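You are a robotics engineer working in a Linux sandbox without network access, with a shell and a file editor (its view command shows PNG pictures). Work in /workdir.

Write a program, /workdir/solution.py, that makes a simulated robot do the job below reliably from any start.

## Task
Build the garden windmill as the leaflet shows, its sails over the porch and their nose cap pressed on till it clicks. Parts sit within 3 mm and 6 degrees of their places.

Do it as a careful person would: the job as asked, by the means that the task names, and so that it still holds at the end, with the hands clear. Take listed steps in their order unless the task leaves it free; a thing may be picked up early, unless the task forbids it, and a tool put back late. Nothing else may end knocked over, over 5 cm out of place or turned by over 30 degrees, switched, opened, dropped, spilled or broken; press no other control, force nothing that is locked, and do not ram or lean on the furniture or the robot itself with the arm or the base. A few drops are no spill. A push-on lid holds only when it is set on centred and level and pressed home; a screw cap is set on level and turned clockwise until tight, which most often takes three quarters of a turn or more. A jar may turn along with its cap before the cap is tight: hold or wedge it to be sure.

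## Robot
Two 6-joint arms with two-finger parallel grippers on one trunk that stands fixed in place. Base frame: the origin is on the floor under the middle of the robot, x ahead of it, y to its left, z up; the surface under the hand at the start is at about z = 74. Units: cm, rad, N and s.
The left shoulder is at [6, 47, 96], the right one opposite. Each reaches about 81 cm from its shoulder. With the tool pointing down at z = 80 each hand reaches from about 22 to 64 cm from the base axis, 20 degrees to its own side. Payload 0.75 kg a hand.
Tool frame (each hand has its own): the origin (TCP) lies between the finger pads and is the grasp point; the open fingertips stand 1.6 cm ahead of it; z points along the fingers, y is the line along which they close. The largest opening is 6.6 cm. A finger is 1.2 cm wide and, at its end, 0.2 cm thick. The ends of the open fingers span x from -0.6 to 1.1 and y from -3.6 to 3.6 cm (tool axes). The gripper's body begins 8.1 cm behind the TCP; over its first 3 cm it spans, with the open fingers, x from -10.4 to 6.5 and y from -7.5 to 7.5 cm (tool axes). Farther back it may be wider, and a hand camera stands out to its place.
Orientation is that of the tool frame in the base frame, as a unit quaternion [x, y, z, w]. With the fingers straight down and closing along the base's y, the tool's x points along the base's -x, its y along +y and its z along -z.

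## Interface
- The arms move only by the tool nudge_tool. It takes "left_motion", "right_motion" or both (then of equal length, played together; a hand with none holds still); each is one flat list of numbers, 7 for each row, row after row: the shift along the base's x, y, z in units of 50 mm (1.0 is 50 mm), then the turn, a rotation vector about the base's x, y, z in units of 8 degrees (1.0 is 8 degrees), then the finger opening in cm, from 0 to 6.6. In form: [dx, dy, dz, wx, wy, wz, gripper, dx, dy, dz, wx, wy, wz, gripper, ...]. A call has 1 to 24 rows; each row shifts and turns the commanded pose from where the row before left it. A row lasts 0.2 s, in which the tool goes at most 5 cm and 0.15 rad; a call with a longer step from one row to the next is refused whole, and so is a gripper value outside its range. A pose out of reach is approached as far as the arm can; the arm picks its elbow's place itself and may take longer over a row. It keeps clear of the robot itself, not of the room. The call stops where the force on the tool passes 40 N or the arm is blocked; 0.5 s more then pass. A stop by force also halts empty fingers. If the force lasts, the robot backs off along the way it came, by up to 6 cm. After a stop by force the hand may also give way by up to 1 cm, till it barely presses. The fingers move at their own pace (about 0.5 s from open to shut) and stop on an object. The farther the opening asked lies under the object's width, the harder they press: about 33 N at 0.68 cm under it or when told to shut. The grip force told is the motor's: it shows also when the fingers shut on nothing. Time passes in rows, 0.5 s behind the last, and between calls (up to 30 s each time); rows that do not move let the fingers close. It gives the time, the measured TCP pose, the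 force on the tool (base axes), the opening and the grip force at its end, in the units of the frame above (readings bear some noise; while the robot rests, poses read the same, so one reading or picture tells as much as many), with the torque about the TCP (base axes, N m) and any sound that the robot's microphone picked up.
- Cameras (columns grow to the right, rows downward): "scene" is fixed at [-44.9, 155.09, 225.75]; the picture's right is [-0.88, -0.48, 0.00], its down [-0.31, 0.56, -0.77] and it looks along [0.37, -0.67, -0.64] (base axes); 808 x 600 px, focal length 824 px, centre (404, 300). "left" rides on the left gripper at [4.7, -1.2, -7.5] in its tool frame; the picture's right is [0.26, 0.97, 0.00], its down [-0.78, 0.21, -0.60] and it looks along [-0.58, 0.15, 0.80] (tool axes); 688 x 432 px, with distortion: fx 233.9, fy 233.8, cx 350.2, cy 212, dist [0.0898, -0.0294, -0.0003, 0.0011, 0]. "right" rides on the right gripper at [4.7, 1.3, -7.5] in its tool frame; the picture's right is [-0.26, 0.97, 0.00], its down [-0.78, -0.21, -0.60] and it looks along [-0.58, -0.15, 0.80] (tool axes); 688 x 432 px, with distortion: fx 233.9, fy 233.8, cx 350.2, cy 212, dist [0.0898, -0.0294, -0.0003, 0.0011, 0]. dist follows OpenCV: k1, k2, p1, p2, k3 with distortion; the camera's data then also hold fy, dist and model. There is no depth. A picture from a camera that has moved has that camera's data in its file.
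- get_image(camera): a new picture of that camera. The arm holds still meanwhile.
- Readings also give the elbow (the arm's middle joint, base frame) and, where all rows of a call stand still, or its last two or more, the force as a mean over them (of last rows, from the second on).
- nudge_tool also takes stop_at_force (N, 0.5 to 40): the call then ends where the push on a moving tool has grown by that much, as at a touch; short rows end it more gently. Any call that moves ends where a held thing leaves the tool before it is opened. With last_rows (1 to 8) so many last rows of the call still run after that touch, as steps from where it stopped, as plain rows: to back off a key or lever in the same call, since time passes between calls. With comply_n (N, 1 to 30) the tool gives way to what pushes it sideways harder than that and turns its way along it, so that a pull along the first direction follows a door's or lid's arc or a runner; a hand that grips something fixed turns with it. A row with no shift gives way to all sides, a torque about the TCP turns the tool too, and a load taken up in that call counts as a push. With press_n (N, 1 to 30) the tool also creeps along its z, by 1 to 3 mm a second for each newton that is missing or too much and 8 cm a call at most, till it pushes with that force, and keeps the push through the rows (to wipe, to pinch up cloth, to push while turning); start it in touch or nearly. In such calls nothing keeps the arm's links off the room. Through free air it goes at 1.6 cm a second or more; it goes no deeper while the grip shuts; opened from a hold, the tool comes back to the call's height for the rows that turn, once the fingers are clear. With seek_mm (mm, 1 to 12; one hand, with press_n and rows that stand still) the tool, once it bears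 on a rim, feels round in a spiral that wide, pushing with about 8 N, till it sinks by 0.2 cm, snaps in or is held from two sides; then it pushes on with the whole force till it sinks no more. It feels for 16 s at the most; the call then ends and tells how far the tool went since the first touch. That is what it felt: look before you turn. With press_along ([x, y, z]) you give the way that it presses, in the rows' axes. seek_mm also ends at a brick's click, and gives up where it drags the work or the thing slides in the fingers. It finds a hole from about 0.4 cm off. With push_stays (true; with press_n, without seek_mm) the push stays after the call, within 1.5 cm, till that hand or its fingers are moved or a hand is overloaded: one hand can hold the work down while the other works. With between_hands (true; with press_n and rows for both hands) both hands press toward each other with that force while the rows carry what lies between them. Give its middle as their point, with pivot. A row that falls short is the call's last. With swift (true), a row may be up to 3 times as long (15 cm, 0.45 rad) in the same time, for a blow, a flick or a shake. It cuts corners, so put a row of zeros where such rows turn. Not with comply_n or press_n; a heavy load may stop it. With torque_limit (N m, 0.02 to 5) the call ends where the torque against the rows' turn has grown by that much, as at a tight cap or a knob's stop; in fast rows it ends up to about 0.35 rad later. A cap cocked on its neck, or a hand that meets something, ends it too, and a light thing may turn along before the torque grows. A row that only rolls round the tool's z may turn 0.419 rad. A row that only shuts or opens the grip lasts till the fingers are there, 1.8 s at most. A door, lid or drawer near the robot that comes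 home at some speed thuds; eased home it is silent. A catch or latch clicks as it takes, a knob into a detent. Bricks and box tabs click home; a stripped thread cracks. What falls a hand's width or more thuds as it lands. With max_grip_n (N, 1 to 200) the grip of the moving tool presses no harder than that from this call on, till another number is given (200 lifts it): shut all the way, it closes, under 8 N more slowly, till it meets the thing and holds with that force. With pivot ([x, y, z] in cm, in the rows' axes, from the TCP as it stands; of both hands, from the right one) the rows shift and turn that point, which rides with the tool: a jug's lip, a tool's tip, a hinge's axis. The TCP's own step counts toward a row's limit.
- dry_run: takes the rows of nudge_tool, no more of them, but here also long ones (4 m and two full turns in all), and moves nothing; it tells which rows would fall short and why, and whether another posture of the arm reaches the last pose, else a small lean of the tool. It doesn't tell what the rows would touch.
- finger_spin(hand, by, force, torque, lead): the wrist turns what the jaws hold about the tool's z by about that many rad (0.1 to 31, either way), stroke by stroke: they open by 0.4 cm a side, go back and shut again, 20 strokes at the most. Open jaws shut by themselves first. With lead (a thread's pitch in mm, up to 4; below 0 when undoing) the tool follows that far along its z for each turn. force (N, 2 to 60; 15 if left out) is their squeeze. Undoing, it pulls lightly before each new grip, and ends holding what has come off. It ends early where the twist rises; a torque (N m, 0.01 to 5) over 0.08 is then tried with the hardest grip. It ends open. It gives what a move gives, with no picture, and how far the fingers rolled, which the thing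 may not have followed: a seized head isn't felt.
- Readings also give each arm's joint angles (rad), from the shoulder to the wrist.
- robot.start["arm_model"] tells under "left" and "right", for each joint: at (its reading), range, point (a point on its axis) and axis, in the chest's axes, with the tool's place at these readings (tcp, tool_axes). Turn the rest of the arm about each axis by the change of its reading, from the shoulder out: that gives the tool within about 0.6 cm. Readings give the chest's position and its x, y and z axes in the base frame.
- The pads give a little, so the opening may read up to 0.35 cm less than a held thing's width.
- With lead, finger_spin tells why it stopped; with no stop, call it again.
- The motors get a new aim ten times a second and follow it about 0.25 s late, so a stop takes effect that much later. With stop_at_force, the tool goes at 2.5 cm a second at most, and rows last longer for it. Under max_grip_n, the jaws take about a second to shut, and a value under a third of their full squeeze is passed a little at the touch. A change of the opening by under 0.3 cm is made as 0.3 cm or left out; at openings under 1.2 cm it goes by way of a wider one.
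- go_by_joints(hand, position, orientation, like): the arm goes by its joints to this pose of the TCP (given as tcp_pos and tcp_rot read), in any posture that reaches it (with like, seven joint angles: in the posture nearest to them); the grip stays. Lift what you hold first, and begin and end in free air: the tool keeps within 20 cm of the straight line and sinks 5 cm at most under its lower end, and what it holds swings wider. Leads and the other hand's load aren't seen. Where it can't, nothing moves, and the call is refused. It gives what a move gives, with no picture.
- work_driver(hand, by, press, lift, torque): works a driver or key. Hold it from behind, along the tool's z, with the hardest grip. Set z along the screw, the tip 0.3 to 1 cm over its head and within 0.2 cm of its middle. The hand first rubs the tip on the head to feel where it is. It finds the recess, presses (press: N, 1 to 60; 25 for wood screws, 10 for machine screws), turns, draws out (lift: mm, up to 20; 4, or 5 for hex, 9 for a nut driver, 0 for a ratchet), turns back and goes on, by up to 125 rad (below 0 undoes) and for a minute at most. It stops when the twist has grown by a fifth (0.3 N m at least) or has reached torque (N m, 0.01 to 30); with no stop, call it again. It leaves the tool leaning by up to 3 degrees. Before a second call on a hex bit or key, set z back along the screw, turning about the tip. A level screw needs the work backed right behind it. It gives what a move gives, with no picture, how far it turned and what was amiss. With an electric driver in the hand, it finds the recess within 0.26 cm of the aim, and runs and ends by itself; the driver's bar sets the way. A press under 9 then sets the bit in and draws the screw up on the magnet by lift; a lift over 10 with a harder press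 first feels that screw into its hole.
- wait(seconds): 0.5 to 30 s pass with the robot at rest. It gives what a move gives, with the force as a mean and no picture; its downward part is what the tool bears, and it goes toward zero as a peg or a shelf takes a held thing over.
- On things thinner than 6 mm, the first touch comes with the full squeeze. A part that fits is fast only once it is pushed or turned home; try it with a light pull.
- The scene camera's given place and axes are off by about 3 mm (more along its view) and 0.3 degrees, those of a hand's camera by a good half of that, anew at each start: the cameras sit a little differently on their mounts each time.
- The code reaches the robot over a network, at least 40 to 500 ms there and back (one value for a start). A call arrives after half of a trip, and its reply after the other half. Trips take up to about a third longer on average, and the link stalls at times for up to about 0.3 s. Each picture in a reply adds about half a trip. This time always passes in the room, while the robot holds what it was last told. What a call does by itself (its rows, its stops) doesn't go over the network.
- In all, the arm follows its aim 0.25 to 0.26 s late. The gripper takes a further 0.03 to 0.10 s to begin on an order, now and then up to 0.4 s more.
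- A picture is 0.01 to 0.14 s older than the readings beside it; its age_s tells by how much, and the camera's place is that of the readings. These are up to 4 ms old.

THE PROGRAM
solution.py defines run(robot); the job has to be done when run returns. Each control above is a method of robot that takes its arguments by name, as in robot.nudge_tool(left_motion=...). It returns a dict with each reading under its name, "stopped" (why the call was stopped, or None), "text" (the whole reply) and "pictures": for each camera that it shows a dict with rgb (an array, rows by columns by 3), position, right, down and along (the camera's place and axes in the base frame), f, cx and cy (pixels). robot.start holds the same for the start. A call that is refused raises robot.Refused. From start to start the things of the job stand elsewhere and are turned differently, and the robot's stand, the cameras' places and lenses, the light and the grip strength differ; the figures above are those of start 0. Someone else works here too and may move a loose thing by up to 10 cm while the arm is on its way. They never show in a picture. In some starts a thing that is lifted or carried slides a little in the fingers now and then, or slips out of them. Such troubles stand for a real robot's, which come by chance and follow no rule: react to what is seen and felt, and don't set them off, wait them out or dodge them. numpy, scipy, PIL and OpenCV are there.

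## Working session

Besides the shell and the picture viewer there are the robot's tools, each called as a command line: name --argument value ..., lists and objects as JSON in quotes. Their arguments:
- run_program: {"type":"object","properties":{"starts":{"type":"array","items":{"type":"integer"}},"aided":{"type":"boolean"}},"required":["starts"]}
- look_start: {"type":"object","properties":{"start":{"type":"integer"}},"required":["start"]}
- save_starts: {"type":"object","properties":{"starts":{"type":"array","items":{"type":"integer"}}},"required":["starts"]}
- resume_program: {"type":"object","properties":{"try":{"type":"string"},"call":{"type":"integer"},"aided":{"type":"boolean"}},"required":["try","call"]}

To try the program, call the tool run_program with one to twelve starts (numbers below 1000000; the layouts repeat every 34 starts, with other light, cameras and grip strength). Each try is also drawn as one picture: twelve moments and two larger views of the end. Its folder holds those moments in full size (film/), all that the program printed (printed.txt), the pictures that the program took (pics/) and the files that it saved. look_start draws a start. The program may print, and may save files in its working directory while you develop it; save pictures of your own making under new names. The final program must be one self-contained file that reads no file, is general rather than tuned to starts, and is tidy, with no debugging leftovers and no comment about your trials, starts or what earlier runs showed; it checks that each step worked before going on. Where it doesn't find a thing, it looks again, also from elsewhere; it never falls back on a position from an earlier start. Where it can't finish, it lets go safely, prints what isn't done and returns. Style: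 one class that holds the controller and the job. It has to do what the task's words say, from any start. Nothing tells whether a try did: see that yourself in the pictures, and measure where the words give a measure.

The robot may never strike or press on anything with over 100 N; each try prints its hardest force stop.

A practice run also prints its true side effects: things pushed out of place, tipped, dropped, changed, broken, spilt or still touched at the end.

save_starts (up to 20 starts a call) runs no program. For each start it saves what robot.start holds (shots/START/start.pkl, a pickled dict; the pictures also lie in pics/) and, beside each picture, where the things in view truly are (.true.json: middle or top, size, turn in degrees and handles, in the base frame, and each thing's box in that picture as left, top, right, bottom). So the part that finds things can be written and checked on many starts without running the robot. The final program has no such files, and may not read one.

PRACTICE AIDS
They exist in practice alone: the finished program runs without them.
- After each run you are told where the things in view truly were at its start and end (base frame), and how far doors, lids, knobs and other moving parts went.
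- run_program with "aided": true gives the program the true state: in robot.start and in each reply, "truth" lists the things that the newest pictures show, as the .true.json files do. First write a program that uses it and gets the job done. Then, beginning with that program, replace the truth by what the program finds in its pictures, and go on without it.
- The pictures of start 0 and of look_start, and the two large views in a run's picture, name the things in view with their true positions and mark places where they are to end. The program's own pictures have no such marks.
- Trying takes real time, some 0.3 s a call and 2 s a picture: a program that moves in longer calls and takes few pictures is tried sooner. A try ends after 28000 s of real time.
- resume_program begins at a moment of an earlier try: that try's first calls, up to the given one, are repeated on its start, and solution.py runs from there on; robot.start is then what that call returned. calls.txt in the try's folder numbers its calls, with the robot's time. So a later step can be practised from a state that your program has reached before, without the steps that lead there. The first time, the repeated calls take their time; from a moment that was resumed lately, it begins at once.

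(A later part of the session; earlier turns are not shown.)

```bash
cd /workdir && cat src/g_plan.py
```

```text
    # ------------------------------------------------------------ planning

    def obstacles(self, but=()):
        wall = [] if self.table is None else [(SHED_WALL, self.table)]
        return [(part.model.bulk, self.pose_of(name)) for name, part in self.parts.items() if name not in but] + wall

    def arm_balls(self, hand, postures, balls, told=False):
        """Centres, for each posture, and radii of the forearm's balls and of these, which ride with the tool.

        They are where they are believed to be, or where the robot's own readings tell.
        """
        arm = self.arms[hand]
        base, frames = (SHOULDERS[hand], joint_frames(postures)) if told else (arm.base, joint_frames(postures + arm.offsets))
        centres = [apply(base @ frames[j], some[:, :3]) for j, some in ((3, FOREARM_BALLS), (5, balls))]
        return np.concatenate(centres, -2), np.r_[FOREARM_BALLS[:, 3], balls[:, 3]]

    def clearance(self, hand, postures, balls, obstacles, alone=False):
        """For each posture, how near the arm comes to the obstacles, the table, the robot's base or the other arm."""
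        centres, radii = self.arm_balls(hand, postures, balls)
        gap = np.min([gaps(centres, radii, obstacles), (centres[..., Z] - radii).min(1) - TABLE,
                      gaps(*self.arm_balls(hand, postures, balls, True), [(PLATFORM, np.eye(4))])], axis=0)
        other = self.arms[OTHER[hand]]
        theirs = self.arm_balls(OTHER[hand], other.joints, np.vstack([HAND_BALLS, finger_balls(other.width)]))
        for centre, size in () if alone else zip(*theirs):
            near = length(centres[:, -1] - centre) < 35
            gap[near] = np.minimum(gap[near], (length(centres[near] - centre) - radii).min(1) - size - 0.5)
        return gap

    def body(self, hand):
        """The balls that stand for a hand and what it holds."""
        arm = self.arms[hand]
        if not arm.load:
            return hand_balls(max(arm.width, arm.opening))
        return np.vstack([hand_balls(arm.width), load_balls(self.parts[arm.load].model, self.hold(hand))])

    def hold(self, hand):
        """The pose of the held part in the tool's axes."""
        return self.arms[hand].mount @ self.parts[self.arms[hand].load].pose

    def route(self, hand, goal):
        """Postures that lead to the goal well clear of everything; ways grow from both ends till two of them meet."""
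        arm = self.arms[hand]
        balls, obstacles, ends = self.body(hand), self.obstacles([arm.load]), np.array([arm.joints, goal])
        places, least = place_of(self.tool(hand, ends)), self.clearance(hand, ends, balls, obstacles)

        def clear(start, end):
            track = np.linspace(start, end, int(strides(np.linspace(start, end, 9), 1, 0.07).sum()) + 2)
            away = np.maximum(length(place_of(self.tool(hand, track))[:, None] - places), length(track[:, None] - ends) / 0.1)
            needed = np.minimum(np.interp(attempt, (60, 400), (1.8, 0.8)), (least - 0.3 + away / (4 + attempt / 8)).min(1))
            return all((self.clearance(hand, track[some], balls, obstacles) > needed[some]).all()
                       for some in (np.s_[::-6], np.s_[:]))

        ways = [[end[None]] for end in ends]
        for attempt in range(1000):
            ours, theirs = ways[attempt % 2], ways[1 - attempt % 2]
            way, daring = ours[self.random.integers(len(ours)) * (attempt > 8)], min(attempt // 9, 3)
            if attempt:
                tool, (rise, back, fold) = self.tool(hand, way[-1]), self.random.random(3)
                shift = UP * (16 * rise ** 2 if daring else 2.5 * attempt + 1)
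                shift += daring * (self.random.normal(size=3) * (2, 2, 1) - 4 * back * tool[:3, Z])
                stop = self.joints_for(hand, shifted(tool, shift))
                if attempt > 60 and attempt % 4 > 1:
                    stop = way[-1] + self.random.normal(size=6) * self.random.random(6) * 0.4
                stop = np.clip(stop, JOINT_LOW, JOINT_HIGH)
                way = np.vstack([way, stop + (PARKED - stop) * fold ** 4 * (daring > 0)])
                if not clear(*way[-2:]):
                    continue
                ours.append(way)
            for other in sorted(theirs, key=lambda other: length(other[-1] - way[-1]))[:5]:
                if clear(way[-1], other[-1]):
                    stops = np.vstack([way, other[::-1]])[::-1 if attempt % 2 else 1]
                    return resample(stops, np.arange(len(stops)), np.arange(8 * len(stops) - 7) / 8)
        raise RuntimeError("there is no clear way")

    def open_wide(self, hand, *postures):
        """Opens empty jaws, for the camera's sake, as far as they stay clear here and in these postures."""
        if not self.arms[hand].grip:
            postures, obstacles = np.array([self.arms[hand].joints, *postures]), self.obstacles()
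            self.set_jaws(hand, max(np.linspace(WIDEST, 1.6, 6), key=lambda opening: min(
                0.8, *self.clearance(hand, postures, hand_balls(opening), obstacles))))

    def travel(self, hand, goal, pace=3.5):
        self.open_wide(hand, goal)
        self.follow(hand, self.route(hand, goal), pace)
        self.open_wide(hand)

    def park(self, hand):
        if not self.arms[hand].parked:
            self.travel(hand, PARKED)
            self.arms[hand].parked = True

    def viewpoints(self, hand, point, distance):
        """Clear postures in which the hand's camera has this point just beyond the fingertips."""
        heading, pitch, roll = np.mgrid[0:360:20, -20:90:20, -150:151:75].reshape(3, -1) * DEG
        tools = spin(Z, heading) @ spin(Y, np.pi - pitch) @ spin(Z, roll)
        target = self.arms[hand].mount @ spin(X, 20 * DEG) @ move(z=distance)
        postures = self.joints_for(hand, shifted(tools, point - place_of(tools @ target)))
        postures = postures[joint_room(postures) > 0.1]
        return postures[self.clearance(hand, postures, hand_balls(WIDEST), self.obstacles()) > 2.5]

    def vantage(self, hand, point, names, but=(), sweep=np.zeros(3)):
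        """The clear posture from which the hand's camera tells best where these parts are around a point, if any.

        It leaves the other hand and its load room to move by `sweep`.
        """
        postures = np.vstack([self.viewpoints(hand, point, distance) for distance in (14, 19, 26)])
        cameras, other = self.camera(hand, postures), self.arms[OTHER[hand]]
        sights = place_of(cameras) - point
        centres, radii = self.arm_balls(OTHER[hand], other.joints, HAND_BALLS)
        lines = point + np.linspace(0, 1, 12)[:, None, None, None] * sights[:, None]
        usable = (length(lines - centres) > radii + 1).all((0, 2)) & (unit(sights)[:, Z] > 0.25)
        for eye in but:
            usable &= unit(sights) @ unit(eye - point) < 0.85
        for share in (0.5, 1) if other.load and len(postures) else ():
            nearer = self.joints_for(hand, shifted(self.tool(hand, postures), -share * sweep))
            usable &= self.clearance(hand, nearer, hand_balls(WIDEST), [(MODELS[other.load].bulk, self.pose_of(other.load))]) > 2
        best = Bag(doubt=np.inf, posture=None)
        for k in self.random.permutation(np.flatnonzero(usable))[:40]:
            view, doubt = changed(self.arms[hand].view, pose=cameras[k], jaws=self.jaws(cameras[k])), 0
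            for name in names:
                pose = self.pose_of(name)
                motion = visible_edges(view, self.scene_of(view, name)).motion @ adjoint(inv(pose) @ move(*point))
                doubt += np.trace(inv(0.1 * motion.T @ motion + np.diag(np.repeat([0.3, 0.05], 3) ** -2))[:3, :3])
            doubt *= 1 + 0.2 * np.abs(postures[k] - self.arms[hand].joints).max()
            if doubt < best.doubt:
                best = Bag(doubt=doubt, posture=postures[k])
        return best.posture

    def strain(self, hand, tools, out, spare):
        """The cost of holding these tool poses and of leaving them by `out`.

        It is infinite beyond the joints' range, and where the arm hasn't so much reach to spare.
        """
        stations = np.array([tools, shifted(tools, out), drawn_back(tools, out, STAND_OFF)])
        room = joint_room(self.joints_for(hand, stations)).min(0)
        left = REACH - length(place_of(stations @ inv(LINKS[5]) - self.arms[hand].base)).max(0)
        return np.where((room > 0.02) & (left > spare), 1.5 * (np.exp(-np.abs(room) / 0.15) + np.exp(-np.abs(left))), np.inf)

    def station(self, name, poses, out=LIFT * UP, costs=0, obstacles=None, spare=0):
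        """Poses at which a part may be taken or left, with the cost of each hand's grips at each."""
        thing = MODELS[name]
        tools = poses[:, None] @ np.array([grip.pose for grip in thing.grips])
        table = np.array([self.strain(hand, tools, out, spare) for hand in HANDS]) + np.reshape(costs, (-1, 1))
        table += [grip.cost / 2 for grip in thing.grips]
        return Bag(thing=thing, poses=poses, out=out, spare=spare, tools=tools, table=table, tested=np.zeros(table.shape, bool),
                   obstacles=self.obstacles(self.pile(name)) if obstacles is None else obstacles)

    def source(self, name, skew=0):
        """The station where a part lies, to be gripped askew by this angle; after failures, chance has a say in the grip."""
        station = self.station(name, self.pose_of(name) @ MODELS[name].likes @ spin(Z, skew))
        station.table += self.random.random((2, 1, len(station.thing.grips))) * 0.5 * self.failures.count(name)
        return station

    def goal(self, name, seats, costs=0):
        station = self.station(name, np.array([self.seat_pose(seat) for seat in seats]),
                               self.entry(seats[0])[:3, :3] @ seats[0].start, costs)
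        station.seats = seats
        return station

    def has_room(self, station, side, number, grip):
        """Whether the hand can come to a grip at a station, shut and leave it; if not, that grip is struck."""
        tool, hand, thing = station.tools[number, grip], HANDS[side], station.thing
        if not station.tested[side, number, grip]:
            same = np.abs(station.tools - tool).max((2, 3)) < 0.01
            station.tested[side, same] = True
            postures = self.joints_for(hand, drawn_back(tool, station.out, np.array([0, 0.4, 1])[:, None] * STAND_OFF))
            tests = ((postures, thing.grips[grip].opening, [(thing.bulk, station.poses[number])]),
                     (postures[:1], thing.grips[grip].width + 0.4, []))
            if any(self.clearance(hand, some, hand_balls(opening, station.spare), station.obstacles + own, True).min() < 0.1
                   for some, opening, own in tests):
                station.table[side, same] = np.inf
        return np.isfinite(station.table[side, number, grip])

    def choose(self, *stations):
        """The first leg of the cheapest way to carry a part from station to station, or None."""
        while True:
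            legs, rest = [], 0
            for here, there in list(zip(stations, stations[1:]))[::-1]:
                arriving = there.table + np.reshape(rest, (-1, 1))
                leaving = here.table + arriving.min(1, keepdims=True)
                legs, rest = [(here, there, leaving, arriving)] + legs, leaving.min((0, 2))
            if np.isinf(rest.min()):
                return None
            number, stops = rest.argmin(), []
            for here, there, leaving, arriving in legs:
                side, grip = divmod(leaving[:, number].argmin(), leaving.shape[2])
                stops.append((here, side, number, grip))
                number = arriving[side, :, grip].argmin()
                stops.append((there, side, number, grip))
            if all(self.has_room(*stop) for stop in stops):
                (here, side, start, grip), (_, _, end, _) = stops[:2]
                return Bag(cost=rest.min(), hand=HANDS[side], grip=here.thing.grips[grip], start=start, end=end)

    def free_spots(self, name, keep_off=()):
        """The station of the places where a part may wait: its holder, or clear spots of the table, best upright."""
        if name in HOLDERS:
            holders = [HOLDERS[name]] + [SEATS[other] for other in RAILINGS if name in RAILINGS and not self.mounted(other)]
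            return self.goal(name, [changed(seat, pose=seat.pose @ like) for seat in holders for like in MODELS[name].likes])
        rests, rolls = np.array([np.eye(4), *TOPPLED.get(name, [])]), name == "finial"
        stances = self.random.uniform((22, -60, -np.pi), (68, 60, np.pi), (12000, 3))
        balls = np.vstack([load_balls(MODELS[name], rest) for rest in rests])
        balls = balls[np.unique((balls[:, :2] / 1.5).round(), axis=0, return_index=True)[1]]
        centres = apply(standing(stances), balls[:, :3] * (1, 1, 0))
        gap = gaps(centres, balls[:, 3], self.obstacles([name]) + [(YARD, pose) for pose in (self.pose_of("foot"), *keep_off)], 6)
        clear = np.flatnonzero((gap > 1.8) & self.on_table(centres, 8 if rolls else 3).all(1))
        clear = np.sort(clear[np.unique(stances[clear] // (4, 4, 1.6), axis=0, return_index=True)[1]])[:300]
        if not len(clear):
            raise RuntimeError(f"there is no room for the {name}")
        poses = standing(stances[clear]) @ rests[clear % len(rests)]
        costs = 2 * np.exp(rolls - gap[clear] / 2) + 0.01 * length(place_of(poses - self.pose_of(name))) + 2 * (1 - poses[:, Z, Z])
        return self.goal(name, [spot_at(pose) for pose in poses], costs)

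    def backing(self, roof, obstacles, spare=0):
        """For each hand, the grip with which the other one can hold the cap against it, or None."""
        plans = []
        for side in range(2):
            station = self.station("cap", roof[None], obstacles=obstacles, spare=spare)
            station.table[side] = np.inf
            plans.append(self.choose(station, station))
        return plans

    def toil(self, foot, sources, spare, limit=np.inf, moved=()):
        """How awkward the building is with the foot within `spare` of this pose; the count ends past the limit."""
        poses, total = dict(foot=foot), 0
        for name in STEPS:
            poses[name] = poses[SEATS[name].on] @ SEATS[name].pose
        fixtures = self.obstacles(poses)
        for name, source in sources.items():
            seat, mill = SEATS[name], [(MODELS[other].bulk, poses[other]) for other in list(poses)[:STEPS.index(name) + 1]]
            goal = self.station(name, poses[name][None], (poses[name] @ seat.lead)[:3, :3] @ seat.start, 0, fixtures + mill, spare)
            for side, plan in enumerate(self.backing(poses["roof"], fixtures + mill, spare) if name == "nose" else ()):
                goal.table[side] += plan.cost if plan else np.inf
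            nearer = spare * unit(place_of(source.poses[0] - foot))
            source = changed(source, table=source.table.copy(), tested=source.tested & False,
                             obstacles=fixtures + [(bulk, shifted(pose, nearer)) for bulk, pose in mill])
            direct = name not in moved and self.choose(source, goal)
            if name == "deck":  # too wide to be passed from hand to hand on the crowded table
                goal.table[int(place_of(source.poses[0])[Y] > 0)] = np.inf
            plan = direct or self.choose(goal, goal)
            total += plan.cost if plan else np.inf
            if plan and not direct and name not in moved:
                walled_in = np.isfinite(sources[name].table).any() and not self.choose(source, source)
                total += DETOUR * (20 if name in ("shaft", "finial") else 8 if walled_in else 1)
            if total >= limit:
                break
        return total

    def site(self):
        """The best place to build: the stances that lead the foot there, and the parts that lie in its way."""
        here = stance_of(self.pose_of("foot"))
        sources = {name: self.source(name) for name in sorted(STEPS, key=lambda name: len(MODELS[name].grips))}
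        names = FIXTURES + [name for name in STEPS if not self.parts[name].seat]
        outlines = [apply(self.pose_of(name), MODELS[name].bulk.points) * (1, 1, 0) for name in names]
        outlines = [some[np.unique(some.round(), axis=0, return_index=True)[1]] for some in outlines]
        first, points = np.cumsum([0] + [len(some) for some in outlines[:-1]]), np.vstack(outlines)

        def room(stances):
            x, y, _ = np.abs(apply(inv(standing(stances)), points)).T
            return np.minimum.reduceat(np.maximum(x, y).min(1), first) - 7.5

        needed = np.minimum(room(here[None]) - 0.2, [4 if name == "finial" else 1.5 for name in names])
        best = Bag(cost=self.toil(standing(here), sources, 1.2), legs=[], way=[], blockers=[])
        moves = stance_change(here, np.mgrid[30:50:3, -28:18:3, -np.pi:np.pi:20 * DEG].reshape(3, -1).T)
        efforts = 4 + 0.1 * length(moves * (1, 1, 5))
        for effort, change in sorted(zip(efforts, moves.tolist())):
            there, options = here + change, []
            if effort + 4 > best.cost or not self.on_table(there[None], 9):
                continue
            crowding = np.minimum.reduceat(length(points[:, :2] - there[:2]), first) < 12
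            for legs in ([there], [np.r_[there[:2], here[2]], there], [np.r_[here[:2], there[2]], there]):
                way = resample([here, *legs], np.linspace(0, 1, len(legs) + 1), np.linspace(0, 1, 25))
                blockers = [name for name, hit, near in zip(names, room(way) < needed, crowding)
                            if hit or near and name in STEPS[2:]]
                if not set(blockers) & set(FIXTURES):
                    options.append(Bag(cost=effort + 0.3 * len(legs) + DETOUR * len(blockers), legs=legs,
                                       way=standing(way), blockers=blockers))
            option = min(options, key=lambda option: option.cost, default=best)
            if option.cost + 4 < best.cost:
                option.cost += self.toil(standing(there), sources, 2.5, best.cost - option.cost, option.blockers)
                best = min(best, option, key=lambda option: option.cost)
        return best
```

```bash
cd /workdir && cat dev/mk.sh dev/debug.py dev/full.py dev/tr.sh dev/at.sh dev/mockall.sh dev/ed.py; W=200 dev/at.sh 050_147 880 1010 | head -120
```

```text
#!/bin/sh
# mk.sh [extra files]: solution.py = src + extras
cd /workdir && cat src/*.py "$@" > solution.py && python -c "import ast;ast.parse(open('/workdir/solution.py').read())"

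# ---- dev harness
import pickle, time, os, traceback
np.set_printoptions(precision=2, suppress=True, linewidth=220)
class Counted:
    def __init__(s, r, n=0): s.r, s.n, s.start, s.Refused, s.last = r, n, r.start, r.Refused, r.start
    truth = (); watch = ()
    def __getattr__(s, k):
        def f(**kw):
            s.n += 1
            out = getattr(s.r, k)(**kw)
            if k != 'get_image': s.last = out
            elif 'truth' in out: s.truth = out['truth']
            for l in out['text'].split('\n'):
                if k != 'get_image' and not l.startswith(('time', 'left_', 'right_', 'chest', 'left joints', 'right joints', 'stops so far')): log('NOTE', l[:160])
            return out
        return f
LOG = open('log.txt', 'w'); R = None
def log(*a):
    print(R.n if R else 0, *[('%.2f' % x if isinstance(x, float) else x) for x in a], file=LOG, flush=True)
Windmill.trace = lambda s, *a: (a[0] != 'cand' or R.n > 40) and log(*a)
_look, _snap = Windmill.look, Windmill.snap
def look(w, hand, *a, **k):
    v = _look(w, hand, *a, **k); v.pose = w.camera(hand)
    pts = [(n, visible_edges(v, w.scene_of(v, n)).pixels.astype(np.float32), f.quality) for n, f in v.fits.items() if f]
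    pickle.dump(dict(pts=pts, pose=v.pose, f=v.f, centre=v.centre, light=v.light, hand=hand, arm=Bag(**{**vars(w.arms[hand]),'view':None}), free=cv2.imencode('.png', v.free)[1],
                     parts={n: w.pose_of(n) for n in w.parts}), open('v%04d.pkl' % R.n, 'wb'))
    log('  look', hand, ' '.join('%s:%d' % (n[:3] + n[8:], f.quality * 100) for n, f in v.fits.items() if f))
    for n in R.watch:
        if n in w.parts and R.truth:
            m = w.parts[n].model; c = apply(w.pose_of(n), [(m.low + m.high) / 2])[0]; t = min(R.truth, key=lambda t: length(t['centre'] - c))
            if length(t['centre'] - c) < 2.5: log('    true', t['name'][-8:], t['centre'], t['yaw'], t['tilt'], t['foot_top_z'], 'err', c - t['centre'])
    return v
def snap(w, hand):
    v = _snap(w, hand); cv2.imwrite('v%04d.jpg' % R.n, v.rgb[..., ::-1], [cv2.IMWRITE_JPEG_QUALITY, 95, cv2.IMWRITE_JPEG_SAMPLING_FACTOR, cv2.IMWRITE_JPEG_SAMPLING_FACTOR_444]); return v
Windmill.look, Windmill.snap = look, snap
_edge = Windmill.edge_to; EDGE = open('edge.txt', 'w')
def edge(w, hand, joints, *a):
    arm = w.arms[hand]; start, before = arm.joints.copy(), arm.aim.copy(); out = _edge(w, hand, joints, *a)
    print(R.n, hand, (arm.load or 'none').split()[0], traceback.extract_stack()[-2].name, *['%.5f' % x for x in np.r_[start, joints, arm.joints, before, arm.aim, R.last[hand + '_wrist_force'], R.last[hand + '_moment']]], file=EDGE, flush=True); return out
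Windmill.edge_to = edge
_drive = Windmill.drive; PUSH = open('push.txt', 'w')
def drive(w, **aims):
    try: return _drive(w, **aims)
    finally:
        for h in aims:
            a = w.arms[h]
            if a.push.any(): print(R.n, h, *['%.4f' % x for x in np.r_[a.joints, np.array(aims[h])[-1], a.push, R.last[h + '_wrist_force'], R.last[h + '_moment']]], file=PUSH, flush=True)
Windmill.drive = drive
def save(w, tag):
    d = {k: v for k, v in vars(w).items() if k != 'robot' and not callable(v)}
    d['parts'] = {n: Bag(**{**vars(p), 'model': None, 'seat': p.seat and next((('SEATS', k) for k in SEATS if SEATS[k] is p.seat), 'HOLDERS')}) for n, p in w.parts.items()}
    pickle.dump((R.n, d), open('state%04d.pkl' % R.n, 'wb')); log('=====', tag, 'cpu', round(time.process_time()))
def begin(robot, resume=None):
    global R
    R = Counted(robot)
    if not resume or 'arm_model' in robot.start and robot.start.get('time', 1) == 0: return Windmill(R)
    if isinstance(resume, list):
        def miss(f):
            arms = pickle.load(open(f, 'rb'))[1]['arms']
            if 'left_tcp_pos' in robot.start: return sum(length(place_of(SHOULDERS[h] @ joint_frames(arms[h].joints)[-1]) - robot.start[h + '_tcp_pos']) for h in HANDS)
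            return sum(length(place_of(SHOULDERS[h] @ joint_frames(arms[h].joints)[-1] @ arms[h].told_mount) - p['position']) for h, p in robot.start['pictures'].items() if h in HANDS)
        resume = min(['/workdir/runs/%s_start%s/state%04d.pkl' % (*r.split('_')[:2], int(r.split('_')[2])) for r in resume], key=miss)
    R.which = int(resume.split('_start')[1].split('/')[0])
    w = Windmill.__new__(Windmill); R.n, d = pickle.load(open(resume, 'rb')); vars(w).update(d); w.robot = R
    w.failures = getattr(w, 'failures', [])
    for a in w.arms.values(): a.push = np.resize(a.push, 6)
    for n, p in w.parts.items():
        if hasattr(p, 'seated'): p.seat = 'SEATS' if p.seated else 'HOLDERS' if p.on in FIXTURES else None; del p.seated
        p.model, p.seat = MODELS[n], p.seat and (SEATS[p.seat[1]] if isinstance(p.seat, tuple) else globals()[p.seat][n])
    return w

_advance = Windmill.advance
def advance(w, n): save(w, n); return _advance(w, n)
Windmill.advance = advance
_place = Windmill.place_foot
def place(w): save(w, 'site'); return _place(w)
Windmill.place_foot = place
import builtins
def print(*a, **k):
    if 'file' not in k: log('TROUBLE' if 'Trouble' in a[0] else 'NOTE', *a, [f.name for f in traceback.extract_tb(__import__('sys').exc_info()[2])][2:])
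    if 'file' in k or 'Trouble' not in a[0]: builtins.print(*a, **k)
def run(robot):
    w = begin(robot)
    try: w.build()
    except Exception as e: log('FAIL', e, traceback.format_exc()[-900:])
    save(w, 'end')
#!/bin/sh
# tr.sh RUN [starts]: troubles
r=$1; shift; for d in /workdir/runs/${r}_start${1:-*}; do echo "## ${d##*_start}"; grep -E "TROUBLE|FAIL|Error" $d/log.txt | sed -E "s/TROUBLE Trouble with the //; s/\['.*'([a-z_<>]+)', '([a-z_]+)', '([a-z_]+)'\]/\1>\2>\3/" | awk '{k=$0; sub(/^[0-9]+ /,"",k); if(k==p){printf " %s",$1}else{printf "%s%s",(NR>1?"\n":""),substr($0,1,170)}; p=k} END{if(NR)print ""}'; done
#!/bin/sh
# at.sh RUN_START from to [grep -v pattern]
awk -v a=$2 -v b=$3 '$1+0>=a && $1+0<=b' /workdir/runs/$(echo $1 | sed 's/_/_start/')/log.txt | grep -v "stops so far" | grep -Ev "${4:-^\$}" | sed -E 's/  +/ /g; s/\[ /[/g; s/ \]/]/g' | cut -c1-${W:-150}
#!/bin/sh
# mockall.sh [layouts]: two at a time
cd /workdir; [ $# = 0 ] && set -- $(seq 0 33)
echo "$@" | tr ' ' '\n' | xargs -P 2 -n 1 timeout 900 python dev/mock.py 2>&1 | grep -v '\^\^' | cut -c1-420 > tmp/mock.txt; sort -n tmp/mock.txt
import re
def sub(f,old,new,count=1):
    p='/workdir/src/'+f+'.py' if '/' not in f else f; s=open(p).read()
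    assert old in s, (f,old[:70])
    open(p,'w').write(s.replace(old,new) if count==0 else s.replace(old,new,count))
def put(f,new,after=None):
    """replace (or insert after `after`) each def in `new`"""
    p='/workdir/src/'+f+'.py'; s=open(p).read()
    ind=re.match(r'\n*( *)',new).group(1)
    def span(name):
        m=re.search(r'^(%s@\w+\n)?%sdef %s\(.*?(?=^%s\S|^\S|\Z)'%(ind,ind,name,ind),s,re.S|re.M)
        return m and m.span()
    for m in re.finditer(r'^(?:%s@\w+\n)?%sdef (\w+)\(.*?(?=^%s\S|\Z)'%(ind,ind,ind),new,re.S|re.M):
        name=m.group(1); body=m.group(0).rstrip()+('\n\n' if ind else '\n\n\n'); sp=span(name)
        if sp: s=s[:sp[0]]+body+s[sp[1]:]
        else:
            e=span(after)[1] if after else len(s); s=s[:e]+body+s[e:]
        after=name
    open(p,'w').write(s)
def drop(f,name,ind='    '):
    p='/workdir/src/'+f+'.py'; s=open(p).read()
    m=re.search(r'^(%s@\w+\n)?%sdef %s\(.*?(?=^%s\S|^\S|\Z)'%(ind,ind,name,ind),s,re.S|re.M)
    open(p,'w').write(s[:m.start()]+s[m.end():])
880 look right dec:53 foo:17 lar:68 med:57 rai1:56 roo:48 sma:45 rai8:64 flo:66 rai7:49 por:38 rai6:57 cre:48
880 hover [0. 0. 3.55] [0.05 0.04 3.54 0. -0. -0.] [-0.03 -0.07 0.01]
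881 lower [-0.01 -0.07 3.27 0. -0. 0.] [0. 0. -0.]
883 look left foo:44 dec:44 roo:63 rac:65 flo:77 sha:53 sma:72 lar:77 med:59 rai7:58 rai6:46 rai5:52 rai4:49 rai2:57 rai1:55 cre:48
884 look right dec:49 foo:20 lar:64 med:61 roo:44 rai1:56 sma:49 rai8:65 flo:63 rai7:48 por:35 rai6:57 cre:47
884 lower [0.13 -0.05 2.98 0. 0. -0.] [-0. 0.01 -0.01]
886 look left foo:44 dec:42 roo:63 rac:65 flo:80 sha:48 sma:69 lar:76 med:60 rai7:61 rai6:49 rai5:53 rai4:50 rai2:55 rai1:51 cre:48
887 look right dec:50 foo:24 lar:67 med:56 roo:43 rai1:53 sma:51 rai8:63 flo:64 rai7:49 por:35 rai6:54 sha:51 cre:44
887 lower [0.06 -0.06 2.74 0. 0. 0.] [-0.02 0.01 -0.]
889 look left foo:46 dec:43 roo:65 flo:78 rac:65 sha:42 sma:75 lar:74 med:62 rai7:58 rai6:49 rai5:49 rai4:49 rai2:58 rai1:50 cre:47
890 look right dec:46 foo:17 lar:65 med:54 roo:44 sma:48 flo:67 rai8:64 rai1:50 rai7:52 rai6:56 por:34 sha:49 cre:44
890 lower [0.08 0.06 2.47 -0. -0. 0.01] [-0.03 0.01 0.]
892 look left foo:45 dec:42 roo:67 flo:78 rac:65 sha:43 sma:75 lar:73 med:60 rai7:59 rai6:49 rai5:50 rai4:49 rai2:58 rai1:51 cre:47
893 look right dec:48 foo:21 lar:67 med:59 roo:43 sma:43 flo:56 rai8:62 rai1:51 rai7:52 rai6:58 por:12 sha:24 cre:45
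893 lower [0.03 -0.23 2.2 -0. -0. -0.] [-0.04 0.01 0.01]
895 look left foo:45 dec:44 roo:66 flo:78 rac:65 sha:49 sma:74 lar:74 med:60 rai7:59 rai6:47 rai5:52 rai4:50 rai2:59 rai1:51 cre:47
896 look right dec:45 foo:21 lar:65 med:59 roo:44 sma:47 flo:58 rai1:48 rai7:51 rai8:65 rai6:54 sha:27 cre:43
896 lower [-0.02 -0.09 2.02 0. 0.01 0.] [-0.08 0.03 -0.06]
898 look left foo:46 dec:42 roo:65 flo:78 rac:66 sha:49 sma:77 lar:74 med:59 rai7:57 rai6:48 rai5:51 rai4:51 rai2:55 rai1:51 cre:51
899 look right dec:49 foo:18 lar:66 med:62 roo:39 sma:43 flo:64 rai7:53 rai1:49 rai8:64 rai6:58 sha:32 cre:43
899 lower [0.06 0.03 1.76 -0. 0. 0.] [-0.06 0. -0.05]
901 look left foo:46 dec:44 roo:66 flo:77 rac:66 sha:45 sma:75 lar:74 med:58 rai7:60 rai6:45 rai5:51 rai4:50 rai2:55 rai1:46 cre:49
902 look right dec:45 foo:24 lar:62 med:53 roo:45 sma:55 flo:60 rai7:54 rai8:64 rai1:48 rai6:61 sha:37 cre:44
902 lower [-0.05 -0.18 1.51 -0. 0.01 -0.01] [-0.1 0.01 -0.04]
904 look left foo:46 dec:45 roo:68 flo:79 rac:66 sma:77 lar:74 med:60 rai7:59 rai6:47 rai5:52 rai4:50 rai2:50 rai1:44 cre:50
905 look right dec:44 lar:68 med:58 roo:42 sma:50 flo:55 rai7:56 rai8:68 rai1:47 rai6:59 sha:28 cre:44
905 lower [0.03 0.01 1.23 -0. -0. 0.] [-0.1 0. -0.04]
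907 look left foo:46 dec:46 roo:65 flo:78 rac:66 sma:77 lar:74 med:58 rai7:57 rai6:46 rai5:51 rai4:48 rai2:46 rai1:44 cre:51
908 look right dec:43 lar:68 med:56 roo:43 sma:50 flo:59 rai7:56 rai1:45 rai6:58 rai8:72 sha:23 cre:42
908 lower [-0.01 -0.11 1. 0. 0. 0.] [-0.09 0.01 -0.05]
910 look left foo:46 dec:44 roo:64 flo:78 rac:66 sma:74 lar:73 med:54 rai7:58 rai6:47 rai5:53 rai4:49 rai2:47 rai1:43 cre:50
911 look right dec:47 lar:66 med:53 roo:39 sma:39 flo:48 rai7:55 rai6:58 rai8:65 rai1:43 sha:28 cre:43
911 lower [0.03 0.02 0.82 -0. -0.02 -0.01] [-0.05 0.02 -0.12]
913 look left foo:46 dec:42 roo:65 flo:79 rac:66 sma:76 lar:73 med:55 rai7:58 rai6:48 rai5:52 rai4:48 rai2:54 rai1:48 cre:50
914 look right dec:41 lar:64 med:58 roo:41 sma:49 flo:55 rai7:58 rai6:63 rai1:42 rai8:67 sha:29 cre:45
914 lower [0. 0.02 0.55 -0. 0. 0.01] [-0.03 0.01 -0.12]
916 look left foo:46 dec:45 roo:65 flo:78 rac:65 sma:79 lar:73 med:55 rai7:56 rai6:47 rai5:52 rai4:49 rai2:55 rai1:46 cre:51
917 look right dec:41 lar:66 med:52 roo:40 sma:45 flo:52 rai7:56 rai6:60 sha:30 rai1:41 rai8:69 cre:44
917 lower [0.06 -0.03 0.28 0. -0. 0.01] [-0.03 0. -0.14]
919 look left foo:45 dec:47 roo:67 rac:66 flo:79 sma:77 lar:73 med:58 rai7:56 rai6:46 rai5:52 rai4:49 rai2:56 rai1:48 cre:50
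920 look right dec:40 lar:61 med:55 roo:30 sma:52 flo:56 rai7:53 rai6:59 sha:35 rai1:50 rai8:79 cre:44
920 lower [0.05 -0.04 0.03 0. -0.01 -0.01] [0.04 0.04 -0.15]
925 look right dec:54 foo:27 lar:65 med:55 sma:63 roo:43 rai1:46 rai8:61 flo:62 rai7:50 por:35 rai6:57 sha:35 nos:56 cre:46
926 look left cre:39 foo:44 dec:43 roo:57 flo:81 rac:65 sma:52 lar:70 med:52 rai7:57 rai6:46 rai5:56 rai4:49 rai2:55 rai1:48
926 left cream True [0.03 -0.01 -0.01 0.04 -0.02 -0.]
926 ===== red cpu 158
926 plan finial to None skew 0.00 right 0.53 1.40 0.17
931 look right red:47 foo:29 fin:45
935 look right red:48 fin:49 foo:56
935 at grip [-0.03 -0.03 0.05 -0. -0. -0.]
938 look right red:52 foo:12 fin:41
938 held 1.26 [-0.09 0. -0.05 0.01 -0.02 0.]
941 look right foo:32 red:66 fin:41
945 look right red:19 foo:34 fin:42
945 hover [0. 0. 0.35] [0.05 0.05 0.35 0. 0. 0.] [-0.07 -0.02 -0.03]
946 lower [-0.07 0.05 -0.02 0. 0. 0.] [0. 0. 0.]
947 look right red:60 foo:31 fin:43
952 look right red:49 foo:30 fin:50
952 left finial True [-0.21 0.05 -0.01 -0.01 0.01 0.]
952 plan red to shaft skew 0.00 right 0.34 2.80 0.17
954 look right red:49
958 look right red:48
958 at grip [0.06 -0.05 0.01 0. -0. -0.]
961 look right red:51
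961 held 2.74 [-0.05 -0. -0.07 0.01 0. 0.]
964 look right cre:54 sma:63 med:86 roo:48 flo:57 red:52
967 look left foo:41 dec:41 cre:38 roo:39 lar:67 sha:19 med:60 flo:54 sma:71 rai8:51 rai7:52 rai6:54 rai1:48 rai2:50 red:57
968 look right cre:52 sma:59 med:78 roo:53 flo:56 red:54
972 look left dec:42 foo:39 cre:32 roo:41 lar:67 sha:28 med:57 flo:49 sma:65 rai8:52 rai7:52 rai6:52 rai1:49 rai2:57 red:51
973 look right cre:55 sma:64 roo:46 med:90 flo:57 red:54
973 hover [0. 0. 2.35] [0.17 -0.15 2.28 0. -0.01 0.] [-0.03 0.03 0.]
976 look left dec:42 foo:40 cre:34 roo:41 lar:68 sha:24 med:56 flo:51 sma:57 rai8:50 rai7:51 rai6:53 rai1:48 rai2:55 red:51
977 look right cre:56 sma:51 med:75 roo:48 flo:54 red:57
977 hover [0. 0. 2.35] [0.08 -0.04 2.38 0. -0. -0.] [-0.07 0.05 -0.02]
980 look left dec:41 foo:41 cre:35 roo:42 lar:69 sha:25 med:54 flo:53 sma:56 rai8:52 rai7:50 rai6:51 rai1:47 rai2:55 red:52
981 look right cre:55 sma:49 roo:55 med:69 flo:55 sha:33 red:56
981 hover [0. 0. 2.35] [0.02 -0.03 2.25 0.01 -0. 0.] [-0.07 0.04 0.]
982 lower [0.04 -0.06 2. 0. -0. 0.] [0. 0. 0.]
984 look left foo:43 dec:42 cre:43 roo:42 lar:68 med:60 flo:49 sma:64 rai8:49 rai7:52 rai6:56 rai1:43 rai2:55 red:52
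985 look right cre:51 sma:49 roo:51 med:83 flo:54 sha:39 red:53
985 lower [0.05 -0.06 1.67 0. -0. 0.] [-0. 0.06 0.06]
987 look left foo:47 dec:41 cre:44 roo:41 lar:68 med:53 flo:49 sma:63 rai8:50 rai7:52 rai6:52 rai1:32 rai2:55 red:52
988 look right cre:50 sma:42 roo:42 flo:53 sha:26 red:54
988 lower [0.04 0.03 1.39 -0. -0.01 -0.] [-0. 0.03 0.05]
990 look left foo:48 dec:43 cre:40 roo:67 lar:68 med:51 flo:74 sma:55 rai8:51 rai7:53 rai6:55 rai1:24 rai2:57 red:50
991 look right cre:58 sma:45 roo:44 flo:45 sha:26 red:54
991 lower [0.17 0.02 1.2 0. -0.02 0.01] [0.04 -0.06 -0.04]
993 look left foo:50 dec:41 cre:43 roo:69 lar:56 sha:25 med:50 sma:50 flo:81 rai8:51 rai7:52 rai6:52 rai1:18 rai2:57 red:46
994 look right cre:57 sma:35 roo:44 flo:43 med:49 sha:31 red:55
994 lower [0.04 -0.1 0.89 0.01 0. -0.] [0.02 0.06 0.02]
996 look left foo:50 dec:42 cre:43 roo:69 lar:53 sha:24 med:41 flo:83 sma:47 rai8:51 rai7:52 rai6:51 rai1:23 rai2:54 red:42
997 look right cre:55 sma:33 roo:41 flo:43 sha:37 red:55
997 lower [0.11 -0.06 0.62 -0.01 -0. 0.] [0.02 0.01 0.01]
999 look left foo:51 dec:42 cre:43 roo:70 lar:53 sha:20 med:44 flo:86 sma:43 rai8:51 rai7:52 rai6:53 rai1:46 rai2:55 red:41
1000 look right cre:53 sma:40 roo:38 flo:37 med:25 sha:31 red:55
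1000 lower [0.07 -0.06 0.29 -0. 0. 0.] [-0.03 0.01 0.04]
1002 look left foo:51 dec:41 cre:43 roo:70 lar:52 sha:21 med:40 sma:44 flo:83 rai8:51 rai7:52 rai6:52 rai1:50 rai2:54 red:37
1003 look right cre:57 sma:32 roo:33 flo:39 med:30 sha:28 red:53
1003 lower [0.02 -0.05 0.07 0. -0. 0.] [-0.02 0.01 0.03]
1008 upset red 0.30 [0.01 -0.79 -0.01 0.03 0.01 -0.03] 69.57
1008 look right cre:36 sma:12 med:20 roo:15 flo:20 sha:15 red:61
1009 look left red:37 dec:36 foo:48 cre:10 roo:57 sha:14 lar:64 med:48 flo:18 sma:65 rai8:52 rai6:54 rai7:53 rai1:53 rai2:51
1009 left red True [-0.01 -0.73 -0. 0.05 0.01 -0.02]
```

```bash
cd /workdir && grep -h " unseen " runs/04[5-9]_*/log.txt runs/050_*/log.txt | cut -d' ' -f3- | sort | uniq -c | sort -rn | head -30; grep -h "review" runs/04[56]_*/log.txt runs/050_*/log.txt | cut -d' ' -f3- | sed 's/railing [0-9]/railing/' | sort | uniq -c | sort -rn | head -40; tail -3 runs/050_start147/printed.txt; grep -c thud runs/050_*/log.txt
```

```text
     37 {'shaft'}
      1 {'shaft', 'red'}
      1 {'shaft', 'railing 7'}
      1 {'finial', 'shaft'}
     14 red -2
     12 deck -2
      9 Trouble with the nose: the move was cut short (out of reach). ['review', 'nearer_hand', 'park', 'travel', 'follow', 'drive', 'drive', 'check_move']
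      7 floor -2
      6 railing 2
      2 red 2
      2 foot 2
      1 small -2
      1 roof 2
      1 roof -2
      1 red 1
      1 nose -2
      1 large -2
      1 foot -2
      1 floor 2
      1 finial 2
      1 cream -2
Not done: red, nose, finial.
runs/050_start144/log.txt:0
runs/050_start145/log.txt:0
runs/050_start146/log.txt:0
runs/050_start147/log.txt:2
runs/050_start148/log.txt:0
runs/050_start149/log.txt:0
runs/050_start150/log.txt:0
runs/050_start151/log.txt:0
runs/050_start152/log.txt:0
runs/050_start153/log.txt:0
runs/050_start154/log.txt:0
runs/050_start156/log.txt:0
```

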